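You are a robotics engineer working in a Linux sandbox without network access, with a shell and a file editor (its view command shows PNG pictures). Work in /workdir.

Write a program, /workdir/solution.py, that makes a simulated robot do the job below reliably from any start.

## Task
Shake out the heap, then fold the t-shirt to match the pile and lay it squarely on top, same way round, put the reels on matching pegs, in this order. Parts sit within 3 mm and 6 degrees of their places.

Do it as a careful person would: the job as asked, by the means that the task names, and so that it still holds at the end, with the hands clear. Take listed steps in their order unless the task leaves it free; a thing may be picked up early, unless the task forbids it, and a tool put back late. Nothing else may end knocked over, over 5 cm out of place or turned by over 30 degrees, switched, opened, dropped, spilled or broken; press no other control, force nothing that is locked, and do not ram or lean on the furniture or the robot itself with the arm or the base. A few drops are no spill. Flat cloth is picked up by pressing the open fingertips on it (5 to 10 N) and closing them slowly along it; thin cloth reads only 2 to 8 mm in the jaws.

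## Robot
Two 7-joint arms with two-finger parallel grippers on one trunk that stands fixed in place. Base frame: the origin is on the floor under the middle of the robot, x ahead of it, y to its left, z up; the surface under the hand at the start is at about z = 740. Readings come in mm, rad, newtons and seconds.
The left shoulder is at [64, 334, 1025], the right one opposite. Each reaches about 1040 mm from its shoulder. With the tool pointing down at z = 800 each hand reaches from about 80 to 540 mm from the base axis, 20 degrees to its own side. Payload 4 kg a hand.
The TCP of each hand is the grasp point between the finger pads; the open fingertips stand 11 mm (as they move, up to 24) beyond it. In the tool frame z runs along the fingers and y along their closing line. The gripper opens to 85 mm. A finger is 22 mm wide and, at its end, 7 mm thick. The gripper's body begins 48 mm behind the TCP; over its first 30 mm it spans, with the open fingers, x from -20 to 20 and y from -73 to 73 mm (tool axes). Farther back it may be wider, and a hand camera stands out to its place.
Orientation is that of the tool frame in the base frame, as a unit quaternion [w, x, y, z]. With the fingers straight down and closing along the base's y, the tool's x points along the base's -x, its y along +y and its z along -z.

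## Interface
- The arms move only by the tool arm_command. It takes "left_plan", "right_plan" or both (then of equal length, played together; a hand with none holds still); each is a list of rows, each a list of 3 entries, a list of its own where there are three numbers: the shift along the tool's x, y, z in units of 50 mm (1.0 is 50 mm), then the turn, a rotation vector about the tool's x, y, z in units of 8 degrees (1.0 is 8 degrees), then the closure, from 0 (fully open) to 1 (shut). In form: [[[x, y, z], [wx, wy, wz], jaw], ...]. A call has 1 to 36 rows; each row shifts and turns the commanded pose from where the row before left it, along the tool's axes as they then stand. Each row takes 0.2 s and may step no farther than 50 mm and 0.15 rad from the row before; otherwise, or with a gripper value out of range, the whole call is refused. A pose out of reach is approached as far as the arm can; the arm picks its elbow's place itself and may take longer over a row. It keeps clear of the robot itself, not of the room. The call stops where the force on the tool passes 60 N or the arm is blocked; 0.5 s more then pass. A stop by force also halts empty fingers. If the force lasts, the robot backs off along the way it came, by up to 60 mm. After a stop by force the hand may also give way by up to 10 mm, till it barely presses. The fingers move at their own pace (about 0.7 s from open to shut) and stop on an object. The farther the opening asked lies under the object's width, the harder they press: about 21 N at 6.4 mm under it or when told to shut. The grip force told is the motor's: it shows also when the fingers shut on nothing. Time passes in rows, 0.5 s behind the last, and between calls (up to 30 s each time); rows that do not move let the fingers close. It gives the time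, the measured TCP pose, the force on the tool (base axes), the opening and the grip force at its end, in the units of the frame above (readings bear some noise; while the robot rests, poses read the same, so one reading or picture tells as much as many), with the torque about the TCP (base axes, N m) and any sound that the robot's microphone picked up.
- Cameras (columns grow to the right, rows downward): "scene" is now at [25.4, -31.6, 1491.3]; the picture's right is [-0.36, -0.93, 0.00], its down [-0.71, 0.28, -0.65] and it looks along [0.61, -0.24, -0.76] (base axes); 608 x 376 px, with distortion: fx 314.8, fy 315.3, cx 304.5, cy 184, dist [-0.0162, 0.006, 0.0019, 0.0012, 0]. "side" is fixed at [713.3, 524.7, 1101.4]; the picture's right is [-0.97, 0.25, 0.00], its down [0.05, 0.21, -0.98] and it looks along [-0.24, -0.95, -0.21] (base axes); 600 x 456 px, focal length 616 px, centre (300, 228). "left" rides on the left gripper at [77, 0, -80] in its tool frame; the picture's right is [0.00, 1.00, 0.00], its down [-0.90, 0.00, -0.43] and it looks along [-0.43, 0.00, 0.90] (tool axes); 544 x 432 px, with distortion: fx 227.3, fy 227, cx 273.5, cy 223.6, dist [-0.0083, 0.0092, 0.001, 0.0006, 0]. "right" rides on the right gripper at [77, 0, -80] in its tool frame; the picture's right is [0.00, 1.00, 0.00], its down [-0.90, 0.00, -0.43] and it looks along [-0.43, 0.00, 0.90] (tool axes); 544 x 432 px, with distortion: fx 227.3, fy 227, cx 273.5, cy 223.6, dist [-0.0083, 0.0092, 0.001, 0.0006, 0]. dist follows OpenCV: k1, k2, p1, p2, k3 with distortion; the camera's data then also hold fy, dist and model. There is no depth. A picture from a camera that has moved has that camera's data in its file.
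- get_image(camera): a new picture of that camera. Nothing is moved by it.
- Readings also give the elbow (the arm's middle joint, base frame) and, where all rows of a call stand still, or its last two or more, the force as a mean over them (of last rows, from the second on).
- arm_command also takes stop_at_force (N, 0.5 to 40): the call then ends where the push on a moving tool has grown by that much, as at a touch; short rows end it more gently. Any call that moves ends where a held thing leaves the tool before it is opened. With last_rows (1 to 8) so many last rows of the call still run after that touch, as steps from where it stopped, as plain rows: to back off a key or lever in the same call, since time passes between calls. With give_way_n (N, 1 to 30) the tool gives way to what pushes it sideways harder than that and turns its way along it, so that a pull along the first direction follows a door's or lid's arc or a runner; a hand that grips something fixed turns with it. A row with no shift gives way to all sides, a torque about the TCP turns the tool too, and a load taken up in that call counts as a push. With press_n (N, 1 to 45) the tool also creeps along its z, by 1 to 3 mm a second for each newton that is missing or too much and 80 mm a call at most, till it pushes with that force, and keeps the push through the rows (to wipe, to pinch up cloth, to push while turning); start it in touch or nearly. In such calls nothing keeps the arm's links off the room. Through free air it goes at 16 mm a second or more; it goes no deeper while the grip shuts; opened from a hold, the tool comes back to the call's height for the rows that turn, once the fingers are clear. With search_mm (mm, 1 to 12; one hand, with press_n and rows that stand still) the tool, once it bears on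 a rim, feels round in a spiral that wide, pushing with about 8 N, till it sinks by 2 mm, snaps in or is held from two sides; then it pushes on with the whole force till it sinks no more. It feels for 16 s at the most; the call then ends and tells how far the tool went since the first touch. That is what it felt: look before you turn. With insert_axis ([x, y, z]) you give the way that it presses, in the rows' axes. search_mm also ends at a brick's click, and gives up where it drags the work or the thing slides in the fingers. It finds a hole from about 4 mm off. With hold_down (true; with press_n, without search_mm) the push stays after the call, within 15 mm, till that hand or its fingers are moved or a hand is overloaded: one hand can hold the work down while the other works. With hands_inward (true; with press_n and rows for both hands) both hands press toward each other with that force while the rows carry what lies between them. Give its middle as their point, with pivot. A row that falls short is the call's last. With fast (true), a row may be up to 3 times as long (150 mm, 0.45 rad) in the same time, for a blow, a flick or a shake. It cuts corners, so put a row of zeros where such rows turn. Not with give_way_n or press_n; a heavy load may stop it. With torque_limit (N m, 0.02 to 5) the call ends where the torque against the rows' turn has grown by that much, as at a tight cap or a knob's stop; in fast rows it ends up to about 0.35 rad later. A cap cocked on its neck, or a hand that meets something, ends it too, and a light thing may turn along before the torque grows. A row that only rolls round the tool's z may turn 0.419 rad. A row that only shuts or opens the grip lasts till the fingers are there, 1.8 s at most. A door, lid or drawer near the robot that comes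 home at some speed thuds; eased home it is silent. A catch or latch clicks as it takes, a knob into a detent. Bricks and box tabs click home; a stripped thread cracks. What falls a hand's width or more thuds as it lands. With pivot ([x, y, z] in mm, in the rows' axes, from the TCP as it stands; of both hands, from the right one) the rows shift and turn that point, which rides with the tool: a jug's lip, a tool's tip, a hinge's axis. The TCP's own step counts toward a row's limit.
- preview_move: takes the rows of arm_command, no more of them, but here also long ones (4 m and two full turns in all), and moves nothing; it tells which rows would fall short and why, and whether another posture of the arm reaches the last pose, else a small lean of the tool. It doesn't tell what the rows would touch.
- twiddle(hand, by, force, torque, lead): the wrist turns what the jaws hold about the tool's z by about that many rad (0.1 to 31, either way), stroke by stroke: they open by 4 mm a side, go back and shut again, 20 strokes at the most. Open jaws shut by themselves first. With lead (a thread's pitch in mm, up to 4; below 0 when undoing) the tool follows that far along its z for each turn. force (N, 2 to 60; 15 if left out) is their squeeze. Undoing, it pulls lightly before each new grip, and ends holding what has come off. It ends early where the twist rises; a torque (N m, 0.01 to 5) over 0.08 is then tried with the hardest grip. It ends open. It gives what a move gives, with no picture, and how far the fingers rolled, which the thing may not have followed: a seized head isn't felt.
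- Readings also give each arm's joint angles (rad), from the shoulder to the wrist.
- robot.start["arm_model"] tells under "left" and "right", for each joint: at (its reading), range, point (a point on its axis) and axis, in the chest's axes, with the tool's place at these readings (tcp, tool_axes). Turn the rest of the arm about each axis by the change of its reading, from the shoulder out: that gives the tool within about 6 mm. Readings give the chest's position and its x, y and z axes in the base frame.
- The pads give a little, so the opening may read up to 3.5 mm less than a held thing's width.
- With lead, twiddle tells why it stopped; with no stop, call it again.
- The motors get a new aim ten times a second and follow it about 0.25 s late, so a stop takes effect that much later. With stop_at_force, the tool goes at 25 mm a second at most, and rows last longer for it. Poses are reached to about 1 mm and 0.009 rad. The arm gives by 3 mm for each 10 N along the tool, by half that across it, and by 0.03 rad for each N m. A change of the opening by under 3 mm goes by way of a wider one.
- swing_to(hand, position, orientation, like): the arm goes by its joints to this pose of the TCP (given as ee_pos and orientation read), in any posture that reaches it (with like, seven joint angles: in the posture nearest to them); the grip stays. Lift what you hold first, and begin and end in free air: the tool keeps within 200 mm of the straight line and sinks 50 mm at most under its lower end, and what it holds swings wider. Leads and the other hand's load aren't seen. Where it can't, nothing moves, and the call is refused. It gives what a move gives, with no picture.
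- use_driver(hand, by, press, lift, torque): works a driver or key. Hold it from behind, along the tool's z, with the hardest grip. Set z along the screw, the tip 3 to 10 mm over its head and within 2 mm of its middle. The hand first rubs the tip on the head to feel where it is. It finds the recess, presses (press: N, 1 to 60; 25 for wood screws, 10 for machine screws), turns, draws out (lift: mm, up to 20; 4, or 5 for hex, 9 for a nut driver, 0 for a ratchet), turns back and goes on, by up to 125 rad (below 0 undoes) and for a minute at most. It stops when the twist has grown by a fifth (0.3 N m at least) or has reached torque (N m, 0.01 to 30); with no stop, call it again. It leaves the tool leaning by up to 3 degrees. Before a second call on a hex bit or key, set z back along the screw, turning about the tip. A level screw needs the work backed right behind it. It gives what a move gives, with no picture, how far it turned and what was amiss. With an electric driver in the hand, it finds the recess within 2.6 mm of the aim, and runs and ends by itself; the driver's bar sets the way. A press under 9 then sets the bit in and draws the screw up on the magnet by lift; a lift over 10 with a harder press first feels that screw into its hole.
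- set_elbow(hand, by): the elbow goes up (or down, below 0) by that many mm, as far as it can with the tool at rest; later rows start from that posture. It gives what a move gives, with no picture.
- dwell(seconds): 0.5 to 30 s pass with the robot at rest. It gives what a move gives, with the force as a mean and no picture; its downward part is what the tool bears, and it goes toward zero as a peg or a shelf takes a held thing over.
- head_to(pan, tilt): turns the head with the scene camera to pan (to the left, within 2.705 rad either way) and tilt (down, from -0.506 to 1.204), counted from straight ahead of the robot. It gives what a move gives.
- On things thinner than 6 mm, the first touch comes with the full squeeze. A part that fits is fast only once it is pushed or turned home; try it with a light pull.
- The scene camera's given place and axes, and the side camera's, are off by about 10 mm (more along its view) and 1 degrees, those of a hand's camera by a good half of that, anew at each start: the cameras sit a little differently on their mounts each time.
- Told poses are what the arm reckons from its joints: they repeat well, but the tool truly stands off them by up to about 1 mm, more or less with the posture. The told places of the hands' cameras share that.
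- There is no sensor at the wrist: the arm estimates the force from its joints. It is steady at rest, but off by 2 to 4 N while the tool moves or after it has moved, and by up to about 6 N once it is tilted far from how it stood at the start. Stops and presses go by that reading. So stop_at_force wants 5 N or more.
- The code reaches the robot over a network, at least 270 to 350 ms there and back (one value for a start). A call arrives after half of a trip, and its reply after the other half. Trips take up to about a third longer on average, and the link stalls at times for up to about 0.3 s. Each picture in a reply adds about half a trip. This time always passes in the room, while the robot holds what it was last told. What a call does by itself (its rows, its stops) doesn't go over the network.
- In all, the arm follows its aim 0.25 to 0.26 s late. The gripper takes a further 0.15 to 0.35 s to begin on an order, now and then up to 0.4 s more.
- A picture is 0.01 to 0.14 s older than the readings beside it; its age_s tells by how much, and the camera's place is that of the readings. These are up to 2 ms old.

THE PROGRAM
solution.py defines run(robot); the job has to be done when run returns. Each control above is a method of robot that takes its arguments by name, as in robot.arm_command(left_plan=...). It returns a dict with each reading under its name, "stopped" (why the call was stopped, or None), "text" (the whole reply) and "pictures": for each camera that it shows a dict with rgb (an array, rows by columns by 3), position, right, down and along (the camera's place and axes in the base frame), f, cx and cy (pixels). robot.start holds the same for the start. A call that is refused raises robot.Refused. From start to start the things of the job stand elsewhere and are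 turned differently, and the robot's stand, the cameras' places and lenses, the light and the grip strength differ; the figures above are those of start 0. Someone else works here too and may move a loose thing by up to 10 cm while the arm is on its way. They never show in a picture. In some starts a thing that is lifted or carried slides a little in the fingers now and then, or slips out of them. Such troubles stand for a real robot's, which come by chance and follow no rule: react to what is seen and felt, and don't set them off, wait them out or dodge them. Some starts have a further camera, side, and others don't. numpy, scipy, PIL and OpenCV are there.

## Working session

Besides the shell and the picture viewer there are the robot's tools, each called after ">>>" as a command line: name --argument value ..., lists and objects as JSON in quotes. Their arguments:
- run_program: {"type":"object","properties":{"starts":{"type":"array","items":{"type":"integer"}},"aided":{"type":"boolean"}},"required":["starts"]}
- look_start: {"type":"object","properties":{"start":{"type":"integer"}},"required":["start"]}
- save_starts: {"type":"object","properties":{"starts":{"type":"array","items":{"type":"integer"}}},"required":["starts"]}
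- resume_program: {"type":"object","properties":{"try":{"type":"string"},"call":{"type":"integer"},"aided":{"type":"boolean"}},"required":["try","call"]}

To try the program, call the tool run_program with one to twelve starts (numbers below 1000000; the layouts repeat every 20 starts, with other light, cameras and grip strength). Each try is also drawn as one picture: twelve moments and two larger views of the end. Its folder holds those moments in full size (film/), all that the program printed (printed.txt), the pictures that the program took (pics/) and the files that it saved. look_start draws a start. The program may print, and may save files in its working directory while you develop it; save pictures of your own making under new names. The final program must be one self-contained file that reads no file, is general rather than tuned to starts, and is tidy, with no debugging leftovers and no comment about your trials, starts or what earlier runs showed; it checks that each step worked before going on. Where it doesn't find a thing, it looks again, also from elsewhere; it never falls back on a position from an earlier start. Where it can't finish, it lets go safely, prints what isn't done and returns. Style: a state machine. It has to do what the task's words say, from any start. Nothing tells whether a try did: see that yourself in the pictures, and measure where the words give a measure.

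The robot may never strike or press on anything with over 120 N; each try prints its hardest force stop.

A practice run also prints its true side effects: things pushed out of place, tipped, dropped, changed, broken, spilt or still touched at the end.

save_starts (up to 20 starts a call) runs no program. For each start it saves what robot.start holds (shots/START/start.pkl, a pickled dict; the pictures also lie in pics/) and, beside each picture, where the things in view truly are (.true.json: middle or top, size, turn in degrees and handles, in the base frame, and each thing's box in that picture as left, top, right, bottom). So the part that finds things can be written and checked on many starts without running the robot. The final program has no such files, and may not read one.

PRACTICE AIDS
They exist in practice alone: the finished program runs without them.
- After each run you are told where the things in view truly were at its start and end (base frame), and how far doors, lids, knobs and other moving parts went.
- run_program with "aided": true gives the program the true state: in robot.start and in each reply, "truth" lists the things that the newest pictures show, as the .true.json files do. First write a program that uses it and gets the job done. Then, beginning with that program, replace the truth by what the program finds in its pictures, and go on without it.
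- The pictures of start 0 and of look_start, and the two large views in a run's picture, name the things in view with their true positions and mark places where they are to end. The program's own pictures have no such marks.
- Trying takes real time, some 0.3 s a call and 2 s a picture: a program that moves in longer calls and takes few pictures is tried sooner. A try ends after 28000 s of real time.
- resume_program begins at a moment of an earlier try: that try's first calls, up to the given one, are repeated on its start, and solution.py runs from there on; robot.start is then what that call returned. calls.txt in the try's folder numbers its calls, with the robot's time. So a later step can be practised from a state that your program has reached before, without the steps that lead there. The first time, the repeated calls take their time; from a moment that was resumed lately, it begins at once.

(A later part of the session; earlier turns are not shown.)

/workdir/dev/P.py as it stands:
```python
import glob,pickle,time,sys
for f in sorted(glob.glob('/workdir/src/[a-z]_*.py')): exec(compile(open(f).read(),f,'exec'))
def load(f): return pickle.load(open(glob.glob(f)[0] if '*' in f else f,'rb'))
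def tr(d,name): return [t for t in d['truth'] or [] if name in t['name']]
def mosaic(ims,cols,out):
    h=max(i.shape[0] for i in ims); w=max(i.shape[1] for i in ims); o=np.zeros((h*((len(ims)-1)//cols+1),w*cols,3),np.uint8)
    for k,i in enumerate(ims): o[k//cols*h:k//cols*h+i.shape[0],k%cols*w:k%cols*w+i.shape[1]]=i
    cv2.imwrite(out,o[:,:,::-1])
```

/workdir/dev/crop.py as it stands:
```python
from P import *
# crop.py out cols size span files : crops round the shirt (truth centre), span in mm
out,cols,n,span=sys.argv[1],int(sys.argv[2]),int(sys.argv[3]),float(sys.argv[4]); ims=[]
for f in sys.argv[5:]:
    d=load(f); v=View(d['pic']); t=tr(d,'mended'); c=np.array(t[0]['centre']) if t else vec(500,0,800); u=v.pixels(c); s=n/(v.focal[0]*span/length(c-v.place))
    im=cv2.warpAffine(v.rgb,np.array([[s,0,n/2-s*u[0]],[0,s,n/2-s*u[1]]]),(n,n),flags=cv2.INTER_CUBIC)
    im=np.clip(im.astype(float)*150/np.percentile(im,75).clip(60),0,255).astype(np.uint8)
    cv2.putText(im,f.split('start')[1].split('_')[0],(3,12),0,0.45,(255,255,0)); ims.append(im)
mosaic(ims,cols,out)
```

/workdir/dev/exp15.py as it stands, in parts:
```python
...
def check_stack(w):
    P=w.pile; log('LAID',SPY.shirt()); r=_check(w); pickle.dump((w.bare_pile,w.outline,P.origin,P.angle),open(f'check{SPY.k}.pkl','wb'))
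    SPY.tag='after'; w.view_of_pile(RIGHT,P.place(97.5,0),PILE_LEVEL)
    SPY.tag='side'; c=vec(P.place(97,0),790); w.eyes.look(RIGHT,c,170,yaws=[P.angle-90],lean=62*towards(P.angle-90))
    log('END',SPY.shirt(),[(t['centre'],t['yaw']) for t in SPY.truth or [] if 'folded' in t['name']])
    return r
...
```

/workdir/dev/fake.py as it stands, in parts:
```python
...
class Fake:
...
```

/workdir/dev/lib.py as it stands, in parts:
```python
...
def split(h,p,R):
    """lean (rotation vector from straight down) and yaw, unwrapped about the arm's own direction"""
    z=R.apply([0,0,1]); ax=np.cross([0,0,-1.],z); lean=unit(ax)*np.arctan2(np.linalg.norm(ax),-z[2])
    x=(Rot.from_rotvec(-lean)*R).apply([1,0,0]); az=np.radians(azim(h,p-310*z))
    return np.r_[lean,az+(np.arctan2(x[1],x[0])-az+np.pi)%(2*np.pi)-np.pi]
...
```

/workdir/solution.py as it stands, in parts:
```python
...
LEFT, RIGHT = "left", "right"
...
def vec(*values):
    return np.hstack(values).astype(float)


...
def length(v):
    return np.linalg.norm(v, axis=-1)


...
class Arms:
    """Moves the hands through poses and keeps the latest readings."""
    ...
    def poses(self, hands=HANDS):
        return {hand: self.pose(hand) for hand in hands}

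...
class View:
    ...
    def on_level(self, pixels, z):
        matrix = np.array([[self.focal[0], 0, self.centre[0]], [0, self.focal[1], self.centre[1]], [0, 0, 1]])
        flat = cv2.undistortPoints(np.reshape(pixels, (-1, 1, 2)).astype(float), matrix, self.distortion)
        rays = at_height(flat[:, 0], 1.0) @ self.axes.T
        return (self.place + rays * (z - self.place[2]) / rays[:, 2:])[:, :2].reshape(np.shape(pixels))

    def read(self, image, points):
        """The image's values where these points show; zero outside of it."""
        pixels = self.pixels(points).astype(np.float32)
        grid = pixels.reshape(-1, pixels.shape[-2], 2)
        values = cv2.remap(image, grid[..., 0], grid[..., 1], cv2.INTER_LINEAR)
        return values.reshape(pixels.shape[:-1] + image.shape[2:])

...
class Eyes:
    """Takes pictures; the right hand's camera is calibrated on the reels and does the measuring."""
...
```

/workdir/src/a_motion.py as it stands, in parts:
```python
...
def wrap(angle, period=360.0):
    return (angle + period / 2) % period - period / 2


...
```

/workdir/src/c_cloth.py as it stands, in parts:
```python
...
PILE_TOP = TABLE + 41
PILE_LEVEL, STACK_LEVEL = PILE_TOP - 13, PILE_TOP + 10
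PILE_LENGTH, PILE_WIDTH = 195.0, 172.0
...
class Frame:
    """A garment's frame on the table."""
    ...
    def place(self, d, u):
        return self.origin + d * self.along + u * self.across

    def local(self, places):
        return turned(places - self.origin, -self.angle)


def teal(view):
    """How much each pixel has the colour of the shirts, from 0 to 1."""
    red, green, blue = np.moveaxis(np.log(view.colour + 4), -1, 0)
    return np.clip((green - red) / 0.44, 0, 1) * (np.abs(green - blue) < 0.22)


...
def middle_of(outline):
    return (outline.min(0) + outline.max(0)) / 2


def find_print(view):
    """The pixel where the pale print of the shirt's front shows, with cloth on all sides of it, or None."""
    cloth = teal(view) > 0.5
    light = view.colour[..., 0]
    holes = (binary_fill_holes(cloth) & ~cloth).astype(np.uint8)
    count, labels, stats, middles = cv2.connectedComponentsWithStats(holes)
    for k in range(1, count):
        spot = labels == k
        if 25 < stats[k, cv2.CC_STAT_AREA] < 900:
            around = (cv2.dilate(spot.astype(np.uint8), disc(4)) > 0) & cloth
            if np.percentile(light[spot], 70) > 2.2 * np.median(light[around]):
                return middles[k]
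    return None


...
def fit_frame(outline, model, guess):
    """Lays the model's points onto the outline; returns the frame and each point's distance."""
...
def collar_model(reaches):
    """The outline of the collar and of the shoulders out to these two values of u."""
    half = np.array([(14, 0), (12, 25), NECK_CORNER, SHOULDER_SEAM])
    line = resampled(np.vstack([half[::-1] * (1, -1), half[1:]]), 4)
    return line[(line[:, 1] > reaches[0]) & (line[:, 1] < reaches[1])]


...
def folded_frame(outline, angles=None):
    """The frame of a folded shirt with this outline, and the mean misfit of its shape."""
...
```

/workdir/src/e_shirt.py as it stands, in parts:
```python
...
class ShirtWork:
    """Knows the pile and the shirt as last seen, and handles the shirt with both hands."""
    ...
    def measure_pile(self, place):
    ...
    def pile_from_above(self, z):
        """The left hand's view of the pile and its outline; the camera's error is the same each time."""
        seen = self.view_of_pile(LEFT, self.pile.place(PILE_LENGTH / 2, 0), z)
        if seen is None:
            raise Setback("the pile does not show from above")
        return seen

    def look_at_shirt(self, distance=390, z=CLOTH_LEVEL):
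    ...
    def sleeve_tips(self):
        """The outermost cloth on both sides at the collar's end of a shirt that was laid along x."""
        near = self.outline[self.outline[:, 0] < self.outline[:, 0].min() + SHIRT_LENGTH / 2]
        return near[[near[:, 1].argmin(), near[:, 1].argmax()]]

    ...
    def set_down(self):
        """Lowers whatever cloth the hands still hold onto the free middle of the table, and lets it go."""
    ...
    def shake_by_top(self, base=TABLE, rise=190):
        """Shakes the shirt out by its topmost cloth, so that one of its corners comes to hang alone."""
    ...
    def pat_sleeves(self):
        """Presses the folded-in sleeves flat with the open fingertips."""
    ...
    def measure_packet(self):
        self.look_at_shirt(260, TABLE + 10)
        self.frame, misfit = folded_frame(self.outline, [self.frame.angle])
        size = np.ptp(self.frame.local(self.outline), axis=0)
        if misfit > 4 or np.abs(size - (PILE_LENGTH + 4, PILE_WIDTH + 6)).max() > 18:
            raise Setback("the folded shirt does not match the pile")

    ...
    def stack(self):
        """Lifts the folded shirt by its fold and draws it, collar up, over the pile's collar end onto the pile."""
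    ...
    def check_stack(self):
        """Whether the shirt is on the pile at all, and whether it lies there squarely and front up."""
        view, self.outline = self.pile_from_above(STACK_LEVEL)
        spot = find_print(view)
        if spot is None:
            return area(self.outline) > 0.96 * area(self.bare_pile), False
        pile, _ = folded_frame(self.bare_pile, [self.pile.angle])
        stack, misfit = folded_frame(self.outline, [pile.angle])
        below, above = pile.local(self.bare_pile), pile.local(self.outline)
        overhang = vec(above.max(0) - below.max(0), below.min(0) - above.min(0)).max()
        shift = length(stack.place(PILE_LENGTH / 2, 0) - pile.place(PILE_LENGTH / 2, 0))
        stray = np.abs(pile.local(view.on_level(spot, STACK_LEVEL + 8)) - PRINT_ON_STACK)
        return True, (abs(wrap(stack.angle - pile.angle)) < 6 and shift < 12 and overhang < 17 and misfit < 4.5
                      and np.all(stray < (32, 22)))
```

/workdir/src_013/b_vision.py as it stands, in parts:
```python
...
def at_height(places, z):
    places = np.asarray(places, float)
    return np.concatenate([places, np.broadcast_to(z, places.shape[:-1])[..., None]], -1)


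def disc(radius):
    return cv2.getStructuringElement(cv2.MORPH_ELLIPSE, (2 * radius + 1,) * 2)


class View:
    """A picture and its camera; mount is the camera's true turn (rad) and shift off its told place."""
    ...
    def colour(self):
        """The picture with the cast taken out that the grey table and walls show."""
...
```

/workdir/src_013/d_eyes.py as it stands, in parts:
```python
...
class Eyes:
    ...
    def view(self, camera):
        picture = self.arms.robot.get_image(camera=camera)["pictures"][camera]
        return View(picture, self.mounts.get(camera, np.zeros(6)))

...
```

```bash
cd /workdir/dev; cat > tmp.py <<'EOF'
from P import *
def dbg(view):
    cloth = teal(view) > 0.5
    light = view.colour[..., 0]
    holes = (binary_fill_holes(cloth) & ~cloth).astype(np.uint8)
    count, labels, stats, middles = cv2.connectedComponentsWithStats(holes)
    out=[]
    for k in range(1, count):
        spot = labels == k
        if 25 < stats[k, cv2.CC_STAT_AREA]:
            around = (cv2.dilate(spot.astype(np.uint8), disc(4)) > 0) & cloth
            out.append((int(stats[k,4]),round(float(np.percentile(light[spot], 70) / np.median(light[around])),1)))
    return out
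for f in sorted(glob.glob('../runs/012*/p*_right_stack.pkl')):
    d=load(f); v=View(d['pic']); print(f[8:],dbg(v))
EOF
python3 tmp.py; python3 crop.py /tmp/a.png 4 300 330 ../runs/012*/p*_right_stack.pkl
```

```text
012_start40/p21_right_stack.pkl [(711, 2.0)]
012_start41/p22_right_stack.pkl [(728, 2.9)]
012_start45/p20_right_stack.pkl [(730, 3.1)]
012_start48/p20_right_stack.pkl [(651, 2.9)]
012_start51/p22_right_stack.pkl [(696, 2.2)]
012_start52/p19_right_stack.pkl [(706, 2.7)]
012_start54/p23_right_stack.pkl [(700, 3.1)]
```

View /tmp/a.png

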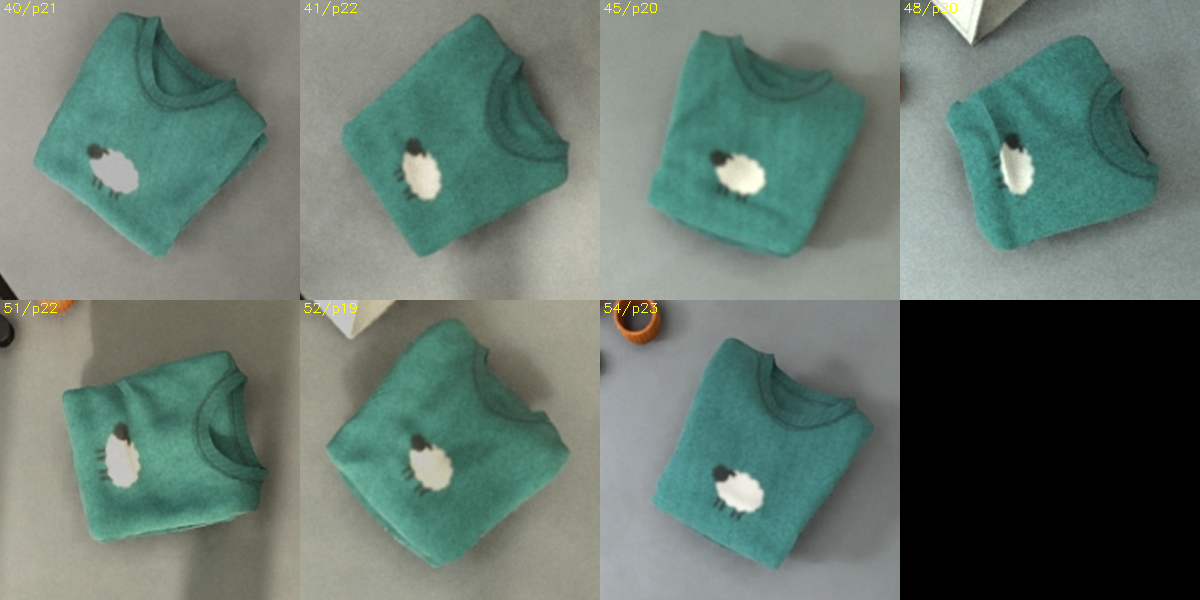

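```bash
cd /workdir/dev; cat > tmp.py <<'EOF'
from P import *
ims=[]
def dbg(view,f):
    cloth = teal(view) > 0.5
    light = view.colour[..., 0]
    holes = (binary_fill_holes(cloth) & ~cloth).astype(np.uint8)
    count, labels, stats, middles = cv2.connectedComponentsWithStats(holes)
    for k in range(1, count):
        spot = labels == k
        if 25 < stats[k, cv2.CC_STAT_AREA]<1500:
            around = (cv2.dilate(spot.astype(np.uint8), disc(4)) > 0) & cloth
            r=float(np.percentile(light[spot], 70) / np.median(light[around]))
            if r>1.35:
                im=cv2.getRectSubPix(view.rgb,(60,60),tuple(middles[k])); im=cv2.resize(im,(90,90),interpolation=cv2.INTER_CUBIC)
                cv2.putText(im,f'{r:.1f} {stats[k,4]}',(1,10),0,0.38,(255,255,0)); cv2.putText(im,f.split('_')[2][0]+f.split('start')[1].split('_')[0],(1,87),0,0.35,(255,255,0)); ims.append((r,im,stats[k,4]))
for f in sorted(glob.glob('../runs/01[012]*/p*_*.pkl')):
    if any(x in f for x in('shake','hem','look_at','stack','survey')):
        d=load(f); v=View(d['pic']); dbg(v,f)
ims.sort(key=lambda x:x[0]); print(len(ims),np.histogram([i[0] for i in ims],np.arange(1.3,5,.2))[0])
mosaic([i[1] for i in ims if i[0]<2.45][:120],15,'/tmp/a.png')
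EOF
python3 tmp.py
```

```text
87 [ 0  0  3  2  6  9 14 15 19 11  3  2  1  1  1  0  0  0]
```

View /tmp/a.png

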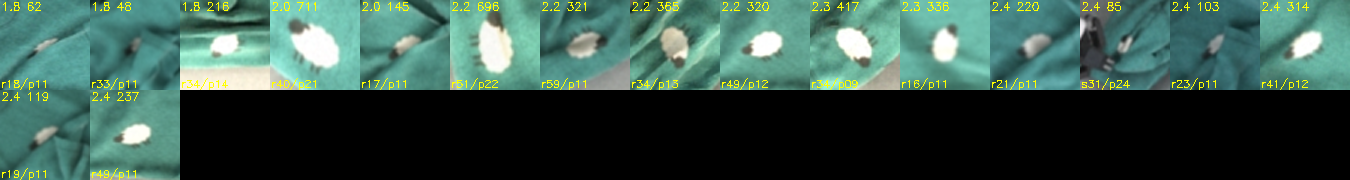

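```bash
cd /workdir; python3 - <<'EOF'
def sub(f,a,b):
    s=open(f).read(); assert s.count(a)==1,(f,a,s.count(a)); open(f,'w').write(s.replace(a,b))
sub('src/c_cloth.py','> 2.2 * np.median','> 1.5 * np.median')
sub('src/c_cloth.py','cv2.CC_STAT_AREA] < 900','cv2.CC_STAT_AREA] < 1300')
sub('src/e_shirt.py','''        spot = find_print(view)
        if spot is None:
            return''','''        pixel = find_print(view)
        spot = None if pixel is None else view.on_level(pixel, STACK_LEVEL + 8)
        if spot is None or length(spot - middle_of(self.outline)) > PILE_LENGTH / 2:
            return''')
sub('src/e_shirt.py','pile.local(view.on_level(spot, STACK_LEVEL + 8))','pile.local(spot)')
EOF
cat src/[a-z]_*.py dev/hooks.py dev/exp15.py > solution.py; cd dev; cat > tmp.py <<'EOF'
from P import *
import fake
d=load('../runs/012_start41/p22_right_stack.pkl'); b=load('../runs/012_start41/p07_right_view_of_pile.pkl'); m=load('../runs/012_start41/mount.pkl')
R=fake.Fake(lambda k:[],d['pic']); A=Arms(R); E=Eyes(A); E.mounts={LEFT:m,RIGHT:m}; W=ShirtWork(A,E)
c=vec(tr(b,'folded')[0]['centre'][:2]); R.pic=b['pic']; print(W.measure_pile(c)); W.bare_pile=W.pile_from_above(PILE_LEVEL)[1]; print(W.check_stack()); R.pic=d['pic']; print(W.check_stack())
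R.pic=load('../runs/012_start41/'+sorted(glob.glob('../runs/012_start41/p*fold_side*'))[-1].split('/')[-1])['pic']; W.expected=vec(500,-50); W.lane=-60; W.look_at_shirt(330); W.frame=fit_frame(W.outline,collar_model((-80,80)),Frame((300,-60),0))[0]; W.pat_sleeves(); print(W.frame.origin)
R.pic=load(sorted(glob.glob('../runs/012_start41/p*measure_packet*'))[0])['pic']; W.measure_packet(); W.stack(); A.opening={LEFT:0,RIGHT:0}; W.set_down(); print(A.poses())
W.outline=W.bare_pile; W.shake_by_top(PILE_TOP,400); print(W.sleeve_tips())
EOF
python3 tmp.py
```

```text
True
(np.False_, False)
(True, np.False_)
[ 306.67085356 -100.27611328]
{'left': array([485.68990134,   1.72580121, 934.93064614, -10.72462215,
        -8.99902655,  92.71807387]), 'right': array([ 481.7831943 , -133.00960498,  931.78611333,   -1.32780329,
         27.96849904,  -87.28192613])}
[[366. 188.]
 [496. 362.]]
```

>>> run_program --starts '[60,62,63,64,66,67,69,70,73,75,76,79]' --aided true

```text
start 60: the program ran to its end; ended at 1168 s after 428 calls; force stops 0; side effects: none; picture: runs/015_start60/film.png
truly, at the start (base frame, mm): mended teal t-shirt middle [557.0, -112.0, 773.0], its own corners (two of the hem, then the upper outer ends) [[459.0, -138.0, 742.0], [550.0, -150.0, 742.0], [630.0, -179.0, 743.0], [516.0, -44.0, 744.0]], the middle of its top edge [659.0, -78.0, 749.0], 22% lying open; blue darning wool reel middle [502.0, -425.0, 758.0], turned -102.0 degrees; green darning wool reel middle [568.0, -550.0, 758.0], turned -92.0 degrees; orange darning wool reel middle [568.0, -418.0, 758.0], turned -93.0 degrees; purple darning wool reel middle [633.0, -549.0, 758.0], turned -72.0 degrees; red darning wool reel middle [646.0, -410.0, 758.0], turned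 -92.0 degrees; yellow darning wool reel middle [625.0, -487.0, 758.0], turned -106.0 degrees
truly, at the end (base frame, mm): mended teal t-shirt middle [425.0, 280.0, 794.0], its own corners (two of the hem, then the upper outer ends) [[485.0, 346.0, 786.0], [514.0, 255.0, 788.0], [492.0, 242.0, 797.0], [459.0, 340.0, 791.0]], the middle of its top edge [516.0, 323.0, 778.0], 29% lying open; blue darning wool reel middle [822.0, -424.0, 770.0], turned -77.0 degrees; green darning wool reel middle [770.0, -476.0, 770.0], turned -87.0 degrees; orange darning wool reel middle [718.0, -476.0, 770.0], turned -97.0 degrees; purple darning wool reel middle [823.0, -476.0, 770.0], turned -73.0 degrees; red darning wool reel middle [718.0, -423.0, 770.0], turned -92.0 degrees; yellow darning wool reel middle [769.0, -424.0, 770.0], turned -121.0 degrees; black pressure disc middle [485.0, 565.0, 747.0], turned -90.0 degrees; green punch barrel middle [515.0, 670.0, 810.0], turned -90.0 degrees; orange grip ring middle [568.0, 562.0, 750.0], turned -90.0 degrees; folded teal t-shirt middle [426.0, 274.0, 770.0], turned -67.0 degrees; folded teal t-shirt middle [428.0, 285.0, 750.0], turned -70.0 degrees; dark green screw cap middle [620.0, 630.0, 762.0], turned -90.0 degrees; clear guard tube middle [485.0, 775.0, 757.0], turned -90.0 degrees
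Setback: the reel is not where it was
Setback: the reel was lost on the way
Not done: laying it squarely on the pile

start 62: the program ran to its end; ended at 680 s after 255 calls; force stops 0; side effects: none; picture: runs/015_start62/film.png
truly, at the start (base frame, mm): mended teal t-shirt middle [563.0, -127.0, 773.0], its own corners (two of the hem, then the upper outer ends) [[661.0, -102.0, 742.0], [570.0, -90.0, 742.0], [490.0, -60.0, 743.0], [604.0, -196.0, 744.0]], the middle of its top edge [461.0, -161.0, 749.0], 22% lying open; blue darning wool reel middle [505.0, -396.0, 758.0], turned -80.0 degrees; green darning wool reel middle [512.0, -489.0, 758.0], turned -51.0 degrees; orange darning wool reel middle [569.0, -403.0, 758.0], turned -104.0 degrees; purple darning wool reel middle [656.0, -566.0, 758.0], turned -67.0 degrees; red darning wool reel middle [633.0, -426.0, 758.0], turned -87.0 degrees; yellow darning wool reel middle [724.0, -553.0, 758.0], turned -88.0 degrees; folded teal t-shirt middle [545.0, 290.0, 770.0], turned -93.0 degrees
truly, at the end (base frame, mm): mended teal t-shirt middle [548.0, 290.0, 795.0], its own corners (two of the hem, then the upper outer ends) [[624.0, 365.0, 785.0], [621.0, 232.0, 787.0], [572.0, 278.0, 787.0], [614.0, 377.0, 783.0]], the middle of its top edge [647.0, 265.0, 776.0], 30% lying open; blue darning wool reel middle [822.0, -424.0, 770.0], turned -79.0 degrees; green darning wool reel middle [770.0, -476.0, 770.0], turned -55.0 degrees; orange darning wool reel middle [718.0, -476.0, 770.0], turned -107.0 degrees; purple darning wool reel middle [823.0, -476.0, 770.0], turned -68.0 degrees; red darning wool reel middle [719.0, -424.0, 770.0], turned -91.0 degrees; yellow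 darning wool reel middle [771.0, -423.0, 770.0], turned -89.0 degrees; black pressure disc middle [485.0, 565.0, 747.0], turned -90.0 degrees; green punch barrel middle [515.0, 670.0, 810.0], turned -90.0 degrees; orange grip ring middle [568.0, 562.0, 750.0], turned -90.0 degrees; folded teal t-shirt middle [545.0, 290.0, 770.0], turned -93.0 degrees; folded teal t-shirt middle [551.0, 295.0, 750.0], turned -96.0 degrees; dark green screw cap middle [620.0, 630.0, 762.0], turned -90.0 degrees; clear guard tube middle [485.0, 775.0, 757.0], turned -90.0 degrees
Setback: the reel is not where it was

start 63: the program ran to its end; ended at 842 s after 303 calls; force stops 0; side effects: none; picture: runs/015_start63/film.png
truly, at the start (base frame, mm): mended teal t-shirt middle [557.0, -112.0, 773.0], its own corners (two of the hem, then the upper outer ends) [[459.0, -138.0, 742.0], [550.0, -150.0, 742.0], [630.0, -179.0, 743.0], [516.0, -44.0, 744.0]], the middle of its top edge [659.0, -78.0, 749.0], 22% lying open; blue darning wool reel middle [469.0, -415.0, 758.0], turned -122.0 degrees; green darning wool reel middle [522.0, -476.0, 758.0], turned -91.0 degrees; orange darning wool reel middle [540.0, -415.0, 758.0], turned -123.0 degrees; purple darning wool reel middle [663.0, -536.0, 758.0], turned -98.0 degrees; red darning wool reel middle [620.0, -413.0, 758.0], turned -96.0 degrees; yellow darning wool reel middle [736.0, -554.0, 758.0], turned -70.0 degrees; folded teal t-shirt middle [496.0, 260.0, 770.0], turned -97.0 degrees; folded teal t-shirt middle [501.0, 265.0, 750.0], turned -100.0 degrees
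truly, at the end (base frame, mm): mended teal t-shirt middle [485.0, 262.0, 792.0], its own corners (two of the hem, then the upper outer ends) [[581.0, 301.0, 788.0], [566.0, 215.0, 791.0], [520.0, 292.0, 789.0], [502.0, 230.0, 796.0]], the middle of its top edge [584.0, 248.0, 784.0], 29% lying open; blue darning wool reel middle [822.0, -424.0, 770.0], turned -119.0 degrees; green darning wool reel middle [770.0, -476.0, 770.0], turned -99.0 degrees; orange darning wool reel middle [718.0, -475.0, 770.0], turned -126.0 degrees; purple darning wool reel middle [822.0, -476.0, 770.0], turned -102.0 degrees; red darning wool reel middle [718.0, -424.0, 770.0], turned -93.0 degrees; yellow darning wool reel middle [769.0, -424.0, 770.0], turned -67.0 degrees; black pressure disc middle [485.0, 565.0, 747.0], turned -90.0 degrees; green punch barrel middle [515.0, 670.0, 810.0], turned -90.0 degrees; orange grip ring middle [568.0, 562.0, 750.0], turned -90.0 degrees; folded teal t-shirt middle [496.0, 260.0, 770.0], turned -97.0 degrees; folded teal t-shirt middle [501.0, 265.0, 750.0], turned -100.0 degrees; dark green screw cap middle [620.0, 630.0, 762.0], turned -90.0 degrees; clear guard tube middle [485.0, 775.0, 757.0], turned -90.0 degrees

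start 64: the program ran to its end; ended at 719 s after 264 calls; force stops 0; side effects: none; picture: runs/015_start64/film.png
truly, at the start (base frame, mm): mended teal t-shirt middle [557.0, -112.0, 773.0], its own corners (two of the hem, then the upper outer ends) [[459.0, -138.0, 742.0], [550.0, -150.0, 742.0], [630.0, -179.0, 743.0], [516.0, -44.0, 744.0]], the middle of its top edge [659.0, -78.0, 749.0], 22% lying open; blue darning wool reel middle [435.0, -399.0, 758.0], turned -110.0 degrees; green darning wool reel middle [540.0, -551.0, 758.0], turned -61.0 degrees; orange darning wool reel middle [542.0, -403.0, 758.0], turned -71.0 degrees; purple darning wool reel middle [634.0, -544.0, 758.0], turned -111.0 degrees; red darning wool reel middle [630.0, -415.0, 758.0], turned -103.0 degrees; yellow darning wool reel middle [587.0, -481.0, 758.0], turned -77.0 degrees
truly, at the end (base frame, mm): mended teal t-shirt middle [419.0, 279.0, 794.0], its own corners (two of the hem, then the upper outer ends) [[504.0, 328.0, 789.0], [499.0, 212.0, 791.0], [470.0, 314.0, 798.0], [430.0, 308.0, 791.0]], the middle of its top edge [515.0, 273.0, 782.0], 27% lying open; blue darning wool reel middle [822.0, -423.0, 770.0], turned -91.0 degrees; green darning wool reel middle [770.0, -476.0, 770.0], turned -58.0 degrees; orange darning wool reel middle [718.0, -476.0, 770.0], turned -74.0 degrees; purple darning wool reel middle [822.0, -476.0, 770.0], turned -110.0 degrees; red darning wool reel middle [718.0, -424.0, 770.0], turned -102.0 degrees; yellow darning wool reel middle [770.0, -424.0, 770.0], turned -79.0 degrees; black pressure disc middle [485.0, 565.0, 747.0], turned -90.0 degrees; green punch barrel middle [515.0, 670.0, 810.0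], turned -90.0 degrees; orange grip ring middle [568.0, 562.0, 750.0], turned -90.0 degrees; folded teal t-shirt middle [434.0, 281.0, 770.0], turned -89.0 degrees; folded teal t-shirt middle [440.0, 286.0, 750.0], turned -92.0 degrees; dark green screw cap middle [620.0, 630.0, 762.0], turned -90.0 degrees; clear guard tube middle [485.0, 775.0, 757.0], turned -90.0 degrees

start 66: the program ran to its end; ended at 1061 s after 393 calls; force stops 0; side effects: none; picture: runs/015_start66/film.png
truly, at the start (base frame, mm): mended teal t-shirt middle [563.0, -128.0, 773.0], its own corners (two of the hem, then the upper outer ends) [[661.0, -102.0, 742.0], [570.0, -90.0, 742.0], [490.0, -61.0, 743.0], [604.0, -196.0, 744.0]], the middle of its top edge [461.0, -162.0, 749.0], 22% lying open; blue darning wool reel middle [440.0, -404.0, 758.0], turned -66.0 degrees; green darning wool reel middle [575.0, -545.0, 758.0], turned -113.0 degrees; orange darning wool reel middle [502.0, -404.0, 758.0], turned -103.0 degrees; purple darning wool reel middle [482.0, -475.0, 758.0], turned -124.0 degrees; red darning wool reel middle [587.0, -408.0, 758.0], turned -84.0 degrees; yellow darning wool reel middle [643.0, -520.0, 758.0], turned -84.0 degrees
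truly, at the end (base frame, mm): mended teal t-shirt middle [416.0, 271.0, 794.0], its own corners (two of the hem, then the upper outer ends) [[472.0, 355.0, 789.0], [506.0, 250.0, 786.0], [454.0, 229.0, 791.0], [410.0, 309.0, 795.0]], the middle of its top edge [509.0, 307.0, 782.0], 29% lying open; blue darning wool reel middle [822.0, -424.0, 770.0], turned -55.0 degrees; green darning wool reel middle [770.0, -476.0, 770.0], turned -116.0 degrees; orange darning wool reel middle [718.0, -476.0, 770.0], turned -105.0 degrees; purple darning wool reel middle [822.0, -476.0, 770.0], turned -126.0 degrees; red darning wool reel middle [717.0, -424.0, 770.0], turned -85.0 degrees; yellow darning wool reel middle [770.0, -424.0, 770.0], turned -84.0 degrees; black pressure disc middle [485.0, 565.0, 747.0], turned -90.0 degrees; green punch barrel middle [515.0, 670.0, 810.0], turned -90.0 degrees; orange grip ring middle [568.0, 562.0, 750.0], turned -90.0 degrees; folded teal t-shirt middle [423.0, 273.0, 770.0], turned -72.0 degrees; folded teal t-shirt middle [427.0, 284.0, 750.0], turned -74.0 degrees; dark green screw cap middle [620.0, 630.0, 762.0], turned -90.0 degrees; clear guard tube middle [485.0, 775.0, 757.0], turned -90.0 degrees

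start 67: the program ran to its end; ended at 663 s after 249 calls; force stops 0; side effects: none; picture: runs/015_start67/film.png
truly, at the start (base frame, mm): mended teal t-shirt middle [563.0, -127.0, 773.0], its own corners (two of the hem, then the upper outer ends) [[661.0, -102.0, 742.0], [570.0, -90.0, 742.0], [490.0, -60.0, 743.0], [604.0, -196.0, 744.0]], the middle of its top edge [461.0, -161.0, 749.0], 22% lying open; blue darning wool reel middle [495.0, -404.0, 758.0], turned -85.0 degrees; green darning wool reel middle [542.0, -533.0, 758.0], turned -97.0 degrees; orange darning wool reel middle [570.0, -417.0, 758.0], turned -95.0 degrees; purple darning wool reel middle [666.0, -541.0, 758.0], turned -105.0 degrees; red darning wool reel middle [649.0, -427.0, 758.0], turned -93.0 degrees; yellow darning wool reel middle [601.0, -512.0, 758.0], turned -112.0 degrees
truly, at the end (base frame, mm): mended teal t-shirt middle [433.0, 272.0, 795.0], its own corners (two of the hem, then the upper outer ends) [[528.0, 271.0, 792.0], [476.0, 203.0, 793.0], [424.0, 227.0, 789.0], [448.0, 286.0, 788.0]], the middle of its top edge [521.0, 229.0, 782.0], 27% lying open; blue darning wool reel middle [822.0, -424.0, 770.0], turned -83.0 degrees; green darning wool reel middle [770.0, -476.0, 770.0], turned -85.0 degrees; orange darning wool reel middle [719.0, -476.0, 770.0], turned -97.0 degrees; purple darning wool reel middle [822.0, -476.0, 770.0], turned -106.0 degrees; red darning wool reel middle [718.0, -424.0, 770.0], turned -92.0 degrees; yellow darning wool reel middle [770.0, -424.0, 770.0], turned -123.0 degrees; black pressure disc middle [485.0, 565.0, 747.0], turned -90.0 degrees; green punch barrel middle [515.0, 670.0, 810.0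], turned -90.0 degrees; orange grip ring middle [568.0, 562.0, 750.0], turned -90.0 degrees; folded teal t-shirt middle [441.0, 268.0, 770.0], turned -120.0 degrees; folded teal t-shirt middle [443.0, 272.0, 750.0], turned -122.0 degrees; dark green screw cap middle [620.0, 630.0, 762.0], turned -90.0 degrees; clear guard tube middle [485.0, 775.0, 757.0], turned -90.0 degrees
Setback: the reel is not where it was

start 69: the program ran to its end; ended at 1179 s after 424 calls; force stops 0; side effects: none; picture: runs/015_start69/film.png
truly, at the start (base frame, mm): mended teal t-shirt middle [563.0, -128.0, 773.0], its own corners (two of the hem, then the upper outer ends) [[661.0, -102.0, 742.0], [570.0, -90.0, 742.0], [490.0, -61.0, 743.0], [604.0, -196.0, 744.0]], the middle of its top edge [461.0, -162.0, 749.0], 22% lying open; blue darning wool reel middle [473.0, -409.0, 758.0], turned -95.0 degrees; green darning wool reel middle [520.0, -510.0, 758.0], turned -89.0 degrees; orange darning wool reel middle [572.0, -421.0, 758.0], turned -58.0 degrees; purple darning wool reel middle [619.0, -545.0, 758.0], turned -95.0 degrees; red darning wool reel middle [648.0, -401.0, 758.0], turned -101.0 degrees; yellow darning wool reel middle [685.0, -537.0, 758.0], turned -98.0 degrees
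truly, at the end (base frame, mm): mended teal t-shirt middle [556.0, 354.0, 794.0], its own corners (two of the hem, then the upper outer ends) [[568.0, 470.0, 780.0], [640.0, 282.0, 789.0], [616.0, 327.0, 793.0], [557.0, 430.0, 791.0]], the middle of its top edge [649.0, 404.0, 769.0], 32% lying open; blue darning wool reel middle [822.0, -424.0, 770.0], turned -88.0 degrees; green darning wool reel middle [771.0, -476.0, 770.0], turned -88.0 degrees; orange darning wool reel middle [718.0, -476.0, 770.0], turned -68.0 degrees; purple darning wool reel middle [822.0, -476.0, 770.0], turned -97.0 degrees; red darning wool reel middle [718.0, -424.0, 770.0], turned -95.0 degrees; yellow darning wool reel middle [770.0, -425.0, 770.0], turned -94.0 degrees; black pressure disc middle [485.0, 565.0, 747.0], turned -90.0 degrees; folded teal t-shirt middle [556.0, 352.0, 770.0], turned -66.0 degrees; green punch barrel middle [515.0, 670.0, 810.0], turned -90.0 degrees; orange grip ring middle [568.0, 562.0, 750.0], turned -90.0 degrees; folded teal t-shirt middle [558.0, 362.0, 750.0], turned -69.0 degrees; dark green screw cap middle [620.0, 630.0, 762.0], turned -90.0 degrees; clear guard tube middle [485.0, 775.0, 757.0], turned -90.0 degrees; yellow topped needle middle [582.0, 775.0, 787.0], turned 0.0 degrees
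Not done: laying it squarely on the pile

start 70: the program ran to its end; ended at 699 s after 249 calls; force stops 0; side effects: none; picture: runs/015_start70/film.png
truly, at the start (base frame, mm): mended teal t-shirt middle [557.0, -112.0, 773.0], its own corners (two of the hem, then the upper outer ends) [[459.0, -138.0, 742.0], [550.0, -150.0, 742.0], [630.0, -179.0, 743.0], [516.0, -44.0, 744.0]], the middle of its top edge [659.0, -78.0, 749.0], 22% lying open; blue darning wool reel middle [502.0, -425.0, 758.0], turned -65.0 degrees; green darning wool reel middle [510.0, -515.0, 758.0], turned -91.0 degrees; orange darning wool reel middle [583.0, -423.0, 758.0], turned -100.0 degrees; purple darning wool reel middle [613.0, -542.0, 758.0], turned -89.0 degrees; red darning wool reel middle [636.0, -418.0, 758.0], turned -90.0 degrees; yellow darning wool reel middle [608.0, -488.0, 758.0], turned -84.0 degrees; folded teal t-shirt middle [441.0, 283.0, 770.0], turned -85.0 degrees; folded teal t-shirt middle [447.0, 290.0, 750.0], turned -88.0 degrees
truly, at the end (base frame, mm): mended teal t-shirt middle [439.0, 286.0, 793.0], its own corners (two of the hem, then the upper outer ends) [[525.0, 350.0, 783.0], [526.0, 219.0, 787.0], [467.0, 250.0, 788.0], [470.0, 331.0, 790.0]], the middle of its top edge [535.0, 291.0, 782.0], 28% lying open; blue darning wool reel middle [822.0, -424.0, 770.0], turned -68.0 degrees; green darning wool reel middle [770.0, -475.0, 770.0], turned -89.0 degrees; orange darning wool reel middle [718.0, -475.0, 770.0], turned -104.0 degrees; purple darning wool reel middle [822.0, -476.0, 770.0], turned -75.0 degrees; red darning wool reel middle [718.0, -424.0, 770.0], turned -91.0 degrees; yellow darning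 wool reel middle [769.0, -424.0, 770.0], turned -90.0 degrees; black pressure disc middle [485.0, 565.0, 747.0], turned -90.0 degrees; green punch barrel middle [515.0, 670.0, 810.0], turned -90.0 degrees; orange grip ring middle [568.0, 562.0, 750.0], turned -90.0 degrees; folded teal t-shirt middle [441.0, 283.0, 770.0], turned -85.0 degrees; folded teal t-shirt middle [447.0, 290.0, 750.0], turned -88.0 degrees; dark green screw cap middle [620.0, 630.0, 762.0], turned -90.0 degrees; clear guard tube middle [485.0, 775.0, 757.0], turned -90.0 degrees

start 73: the program ran to its end; ended at 701 s after 261 calls; force stops 0; side effects: none; picture: runs/015_start73/film.png
truly, at the start (base frame, mm): mended teal t-shirt middle [563.0, -128.0, 773.0], its own corners (two of the hem, then the upper outer ends) [[661.0, -102.0, 742.0], [570.0, -90.0, 742.0], [490.0, -61.0, 743.0], [604.0, -196.0, 744.0]], the middle of its top edge [461.0, -162.0, 749.0], 22% lying open; blue darning wool reel middle [507.0, -399.0, 758.0], turned -110.0 degrees; green darning wool reel middle [452.0, -430.0, 758.0], turned -91.0 degrees; orange darning wool reel middle [574.0, -420.0, 758.0], turned -81.0 degrees; purple darning wool reel middle [553.0, -483.0, 758.0], turned -105.0 degrees; red darning wool reel middle [648.0, -397.0, 758.0], turned -97.0 degrees; yellow darning wool reel middle [684.0, -537.0, 758.0], turned -96.0 degrees
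truly, at the end (base frame, mm): mended teal t-shirt middle [514.0, 342.0, 794.0], its own corners (two of the hem, then the upper outer ends) [[580.0, 420.0, 792.0], [610.0, 316.0, 788.0], [537.0, 304.0, 797.0], [516.0, 404.0, 791.0]], the middle of its top edge [609.0, 373.0, 782.0], 29% lying open; blue darning wool reel middle [822.0, -424.0, 770.0], turned -108.0 degrees; green darning wool reel middle [770.0, -476.0, 770.0], turned -87.0 degrees; orange darning wool reel middle [718.0, -476.0, 770.0], turned -83.0 degrees; purple darning wool reel middle [822.0, -476.0, 770.0], turned -107.0 degrees; red darning wool reel middle [718.0, -424.0, 770.0], turned -96.0 degrees; yellow darning wool reel middle [771.0, -424.0, 770.0], turned -94.0 degrees; black pressure disc middle [485.0, 565.0, 747.0], turned -90.0 degrees; folded teal t-shirt middle [523.0, 342.0, 770.0], turned -73.0 degrees; folded teal t-shirt middle [526.0, 352.0, 750.0], turned -75.0 degrees; green punch barrel middle [515.0, 670.0, 810.0], turned -90.0 degrees; orange grip ring middle [568.0, 562.0, 750.0], turned -90.0 degrees; dark green screw cap middle [620.0, 630.0, 762.0], turned -90.0 degrees; clear guard tube middle [485.0, 775.0, 757.0], turned -90.0 degrees

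start 75: the program ran to its end; ended at 530 s after 189 calls; force stops 0; side effects: none; picture: runs/015_start75/film.png
truly, at the start (base frame, mm): mended teal t-shirt middle [557.0, -112.0, 773.0], its own corners (two of the hem, then the upper outer ends) [[459.0, -138.0, 742.0], [550.0, -150.0, 742.0], [630.0, -179.0, 743.0], [516.0, -44.0, 744.0]], the middle of its top edge [659.0, -78.0, 749.0], 22% lying open; blue darning wool reel middle [459.0, -426.0, 758.0], turned -103.0 degrees; green darning wool reel middle [589.0, -576.0, 758.0], turned -58.0 degrees; orange darning wool reel middle [535.0, -413.0, 758.0], turned -93.0 degrees; purple darning wool reel middle [540.0, -500.0, 758.0], turned -72.0 degrees; red darning wool reel middle [637.0, -418.0, 758.0], turned -71.0 degrees; yellow darning wool reel middle [645.0, -509.0, 758.0], turned -88.0 degrees
truly, at the end (base frame, mm): mended teal t-shirt middle [377.0, -43.0, 752.0], its own corners (two of the hem, then the upper outer ends) [[486.0, 43.0, 742.0], [458.0, -137.0, 744.0], [376.0, -140.0, 741.0], [435.0, 68.0, 751.0]], the middle of its top edge [386.0, -55.0, 742.0], 43% lying open; blue darning wool reel middle [459.0, -426.0, 758.0], turned -103.0 degrees; green darning wool reel middle [589.0, -576.0, 758.0], turned -58.0 degrees; orange darning wool reel middle [535.0, -413.0, 758.0], turned -93.0 degrees; purple darning wool reel middle [540.0, -500.0, 758.0], turned -72.0 degrees; red darning wool reel middle [637.0, -418.0, 758.0], turned -71.0 degrees; yellow darning wool reel middle [645.0, -509.0, 758.0], turned -88.0 degrees; black pressure disc middle [485.0, 565.0, 747.0], turned -90.0 degrees; green punch barrel middle [515.0, 670.0, 810.0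], turned -90.0 degrees; orange grip ring middle [568.0, 562.0, 750.0], turned -90.0 degrees; dark green screw cap middle [620.0, 630.0, 762.0], turned -90.0 degrees; folded teal t-shirt middle [623.0, 299.0, 770.0], turned -55.0 degrees; folded teal t-shirt middle [623.0, 303.0, 750.0], turned -57.0 degrees; clear guard tube middle [485.0, 775.0, 757.0], turned -90.0 degrees
Not done: shaking out the heap, folding the t-shirt, laying it squarely on the pile, putting the reels on their pegs

start 76: the program ran to its end; ended at 692 s after 257 calls; force stops 0; side effects: none; picture: runs/015_start76/film.png
truly, at the start (base frame, mm): mended teal t-shirt middle [557.0, -112.0, 773.0], its own corners (two of the hem, then the upper outer ends) [[459.0, -138.0, 742.0], [550.0, -150.0, 742.0], [630.0, -179.0, 743.0], [516.0, -44.0, 744.0]], the middle of its top edge [659.0, -78.0, 749.0], 22% lying open; blue darning wool reel middle [485.0, -427.0, 758.0], turned -82.0 degrees; green darning wool reel middle [615.0, -539.0, 758.0], turned -91.0 degrees; orange darning wool reel middle [550.0, -430.0, 758.0], turned -100.0 degrees; purple darning wool reel middle [524.0, -512.0, 758.0], turned -95.0 degrees; red darning wool reel middle [606.0, -418.0, 758.0], turned -96.0 degrees; yellow darning wool reel middle [644.0, -489.0, 758.0], turned -91.0 degrees
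truly, at the end (base frame, mm): mended teal t-shirt middle [659.0, 328.0, 794.0], its own corners (two of the hem, then the upper outer ends) [[684.0, 442.0, 788.0], [762.0, 330.0, 787.0], [688.0, 367.0, 786.0], [666.0, 354.0, 791.0]], the middle of its top edge [751.0, 367.0, 782.0], 30% lying open; blue darning wool reel middle [821.0, -424.0, 770.0], turned -89.0 degrees; green darning wool reel middle [770.0, -475.0, 770.0], turned -97.0 degrees; orange darning wool reel middle [719.0, -475.0, 770.0], turned -99.0 degrees; purple darning wool reel middle [822.0, -476.0, 770.0], turned -95.0 degrees; red darning wool reel middle [718.0, -424.0, 770.0], turned -93.0 degrees; yellow darning wool reel middle [770.0, -423.0, 770.0], turned -92.0 degrees; black pressure disc middle [485.0, 565.0, 747.0], turned -90.0 degrees; green punch barrel middle [515.0, 670.0, 810.0], turned -90.0 degrees; orange grip ring middle [568.0, 562.0, 750.0], turned -90.0 degrees; dark green screw cap middle [620.0, 630.0, 762.0], turned -90.0 degrees; folded teal t-shirt middle [660.0, 331.0, 770.0], turned -56.0 degrees; folded teal t-shirt middle [660.0, 335.0, 750.0], turned -59.0 degrees; clear guard tube middle [485.0, 775.0, 757.0], turned -90.0 degrees

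start 79: the program ran to its end; ended at 798 s after 284 calls; force stops 0; side effects: none; picture: runs/015_start79/film.png
truly, at the start (base frame, mm): mended teal t-shirt middle [557.0, -112.0, 773.0], its own corners (two of the hem, then the upper outer ends) [[459.0, -138.0, 742.0], [550.0, -150.0, 742.0], [630.0, -179.0, 743.0], [516.0, -44.0, 744.0]], the middle of its top edge [659.0, -78.0, 749.0], 22% lying open; blue darning wool reel middle [462.0, -403.0, 758.0], turned -101.0 degrees; green darning wool reel middle [466.0, -488.0, 758.0], turned -106.0 degrees; orange darning wool reel middle [541.0, -404.0, 758.0], turned -113.0 degrees; purple darning wool reel middle [569.0, -502.0, 758.0], turned -91.0 degrees; red darning wool reel middle [605.0, -403.0, 758.0], turned -106.0 degrees; yellow darning wool reel middle [637.0, -484.0, 758.0], turned -101.0 degrees
truly, at the end (base frame, mm): mended teal t-shirt middle [422.0, -15.0, 760.0], its own corners (two of the hem, then the upper outer ends) [[502.0, -129.0, 758.0], [521.0, -14.0, 748.0], [389.0, -32.0, 744.0], [443.0, -77.0, 775.0]], the middle of its top edge [339.0, -67.0, 750.0], 32% lying open; blue darning wool reel middle [462.0, -403.0, 758.0], turned -101.0 degrees; green darning wool reel middle [466.0, -488.0, 758.0], turned -106.0 degrees; orange darning wool reel middle [541.0, -404.0, 758.0], turned -113.0 degrees; purple darning wool reel middle [569.0, -502.0, 758.0], turned -91.0 degrees; red darning wool reel middle [605.0, -403.0, 758.0], turned -106.0 degrees; yellow darning wool reel middle [637.0, -484.0, 758.0], turned -101.0 degrees; black pressure disc middle [485.0, 565.0, 747.0], turned -90.0 degrees; green punch barrel middle [515.0, 670.0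, 810.0], turned -90.0 degrees; orange grip ring middle [568.0, 562.0, 750.0], turned -90.0 degrees; folded teal t-shirt middle [610.0, 389.0, 770.0], turned -97.0 degrees; folded teal t-shirt middle [615.0, 393.0, 750.0], turned -100.0 degrees; dark green screw cap middle [620.0, 630.0, 762.0], turned -90.0 degrees; clear guard tube middle [485.0, 775.0, 757.0], turned -90.0 degrees; yellow topped needle middle [582.0, 775.0, 787.0], turned 0.0 degrees; yellow topped needle middle [582.0, 805.0, 787.0], turned 0.0 degrees
Not done: shaking out the heap, folding the t-shirt, laying it squarely on the pile, putting the reels on their pegs
```

```bash
cd /workdir; for d in runs/015*; do echo "${d#*start}: $(grep -E '^==|^->|SETBACK' $d/log.txt | grep -vE 'pick|put|find_reels|find_pegs|check_pegs|measure_packet|find_pile_again' | sed -E 's/==shake_by_top.*/TOP/; s/==shake_by_one_tip.*/one/; s/==shake_by_two_tips.*/two/; s/==hang_by_hem//; s/-> hang_by_hem True/HEM/; s/-> hang_by_hem False/flip/; s/==fold_side/fs/; s/==pat_sleeves//; s/==fold_across/FA/; s/==check_stack//; s/-> check_stack//; s/np\.//g' | tr '\n' ' ' | tr -s ' ')"; done; cd dev; cat > ov2.py <<'EOF'
from P import *
import os
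# ov2.py out cols run-dirs : left views of the stack in the frame of the bare pile, with the check's numbers
ims=[]
for dd in sys.argv[3:]:
  for f in sorted(glob.glob(dd+'/check*.pkl'),key=lambda f:int(f.split('check')[1][:-4])):
    k=int(f.split('check')[1][:-4]); bare,outline,o,a=load(f); d=load(f'{dd}/p{k:02d}_left*'); v=View(d['pic'])
    P,_=folded_frame(bare,[a]); F,mis=folded_frame(outline,[P.angle]); B,L=P.local(bare),P.local(outline); px_=find_print(v)
    D,U=np.meshgrid(np.arange(-40,240,.9),np.arange(130,-130,-.9),indexing='ij'); pl=P.place(D[...,None],U[...,None])
    im=v.read(v.rgb,at_height(pl,PILE_TOP+10)); im=np.clip(im.astype(float)*150/np.percentile(im,75).clip(60),0,255).astype(np.uint8)
    px=lambda L:np.stack([(130-L[:,1])/.9,(L[:,0]+40)/.9],-1).astype(np.int32)
    cv2.polylines(im,[px(B)],True,(255,0,0),1); s=''
    t=tr(d,'mended')
    if t:
        t=t[0]; T=max(tr(d,'folded'),key=lambda t:t['centre'][2]); TF=Frame(T['centre'][:2],T['yaw']-90)
        s=f"| T c {TF.local(np.array(t['centre'][:2])).round()} neck {TF.local(np.array(t['neck'][:2])).round()} z{t['neck'][2]:.0f} top {t['top_z']:.0f} size {t.get('size')} yaw {t.get('yaw')}"
    print(dd[-2:],k,'shift',(P.local(F.place(97.5,0))-(97.5,0)).round(),'ang',round(wrap(F.angle-P.angle),1),'mis',round(mis,1),'over',(B.min(0)-L.min(0)).round(),(L.max(0)-B.max(0)).round(),'print',None if px_ is None else P.local(v.on_level(px_,STACK_LEVEL+8)).round(),s)
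    cv2.putText(im,dd.split('start')[1]+f'/{k}',(3,12),0,0.45,(255,255,0)); ims.append(im)
mosaic(ims,int(sys.argv[2]),sys.argv[1])
EOF
python3 ov2.py /tmp/a.png 5 ../runs/015*
```

```text
60: TOP one one two two HEM fs fs FA ==stack (True, False_) TOP one two two HEM fs fs FA ==stack (True, False_) SETBACK the reel is not where it was SETBACK the reel was lost on the way 
62: TOP one two two HEM fs fs FA ==stack (True, True_) SETBACK the reel is not where it was 
63: TOP one two one two two flip HEM two fs fs FA ==stack (True, True_) 
64: TOP one two two flip HEM fs fs FA ==stack (True, True_) 
66: TOP one two two HEM fs fs FA ==stack (True, False_) TOP one two two HEM fs fs FA ==stack (True, True_) 
67: TOP one two two HEM fs fs FA ==stack (True, True_) SETBACK the reel is not where it was 
69: TOP one two HEM fs fs FA ==stack (True, False_) TOP one two two two two flip HEM fs fs FA ==stack (True, False_) 
70: TOP one two flip HEM fs fs FA ==stack (True, True_) 
73: TOP one two two HEM fs fs FA ==stack (True, True_) 
75: TOP one two two one two one TOP one two HEM two 
76: TOP one two two flip HEM fs fs FA ==stack (True, True_) 
79: TOP one two two two two one two one two two HEM fs fs FA ==stack (True, False_) TOP 
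60 22 shift [ -0. -10.] ang 10.0 mis 3.5 over [ 9. 25.] [11. -2.] print [138.  -9.] | T c [ 6. -9.] neck [-96. -20.] z782 top 814 size None yaw None
60 38 shift [-6. -9.] ang 5.1 mis 3.2 over [12. 19.] [ 1. -3.] print [134. -11.] | T c [-1. -6.] neck [-102.  -10.] z778 top 816 size None yaw None
62 23 shift [-8.  2.] ang -3.9 mis 3.4 over [11. 10.] [-0. 11.] print [128.  12.] | T c [-3. -0.] neck [-103.   20.] z776 top 821 size None yaw None
63 28 shift [ 3. -2.] ang 0.2 mis 1.9 over [2. 6.] [7. 4.] print [150.   3.] | T c [11. -1.] neck [-89.   1.] z784 top 811 size None yaw None
64 26 shift [9. 0.] ang -5.7 mis 4.0 over [-2.  0.] [14.  8.] print [155.   7.] | T c [15.  2.] neck [-81.   9.] z782 top 814 size None yaw None
66 21 shift [  7. -10.] ang 4.6 mis 4.0 over [-1. 25.] [19. -3.] print [155. -11.] | T c [16. -8.] neck [-79. -37.] z785 top 812 size None yaw None
66 37 shift [0. 0.] ang 4.8 mis 2.7 over [ 6. 11.] [8. 3.] print [141.   1.] | T c [ 7. -0.] neck [-92.  -6.] z782 top 813 size None yaw None
67 21 shift [0. 1.] ang 5.1 mis 3.1 over [4. 5.] [5. 1.] print [141.   4.] | T c [9. 1.] neck [-89.  -6.] z782 top 818 size None yaw None
69 20 shift [-8. -2.] ang 1.9 mis 3.4 over [10. 20.] [-4.  5.] print [125.  -2.] | T c [-2. -0.] neck [-102.   -9.] z779 top 816 size None yaw None
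69 40 shift [-8. -2.] ang 4.5 mis 3.1 over [16. 19.] [-3. 24.] print [121.  -5.] | T c [-1. -2.] neck [-106.  -10.] z769 top 814 size None yaw None
70 25 shift [-1. -5.] ang -0.6 mis 3.5 over [ 3. 10.] [5. 4.] print [142.  -3.] | T c [ 2. -3.] neck [-94.   0.] z782 top 813 size None yaw None
73 31 shift [ 0. -4.] ang 1.0 mis 2.1 over [5. 7.] [5. 4.] print [142.  -1.] | T c [ 9. -3.] neck [-91.  -5.] z782 top 812 size None yaw None
76 24 shift [-5.  8.] ang -2.5 mis 3.9 over [12. 14.] [-0. 17.] print [134.   8.] | T c [3. 2.] neck [-96.  21.] z782 top 816 size None yaw None
79 28 shift [-3. -2.] ang 2.2 mis 3.3 over [ 8. 17.] [0. 5.] print [133.  -2.] | T c [ 3. -3.] neck [-97.  -4.] z782 top 814 size None yaw None
```

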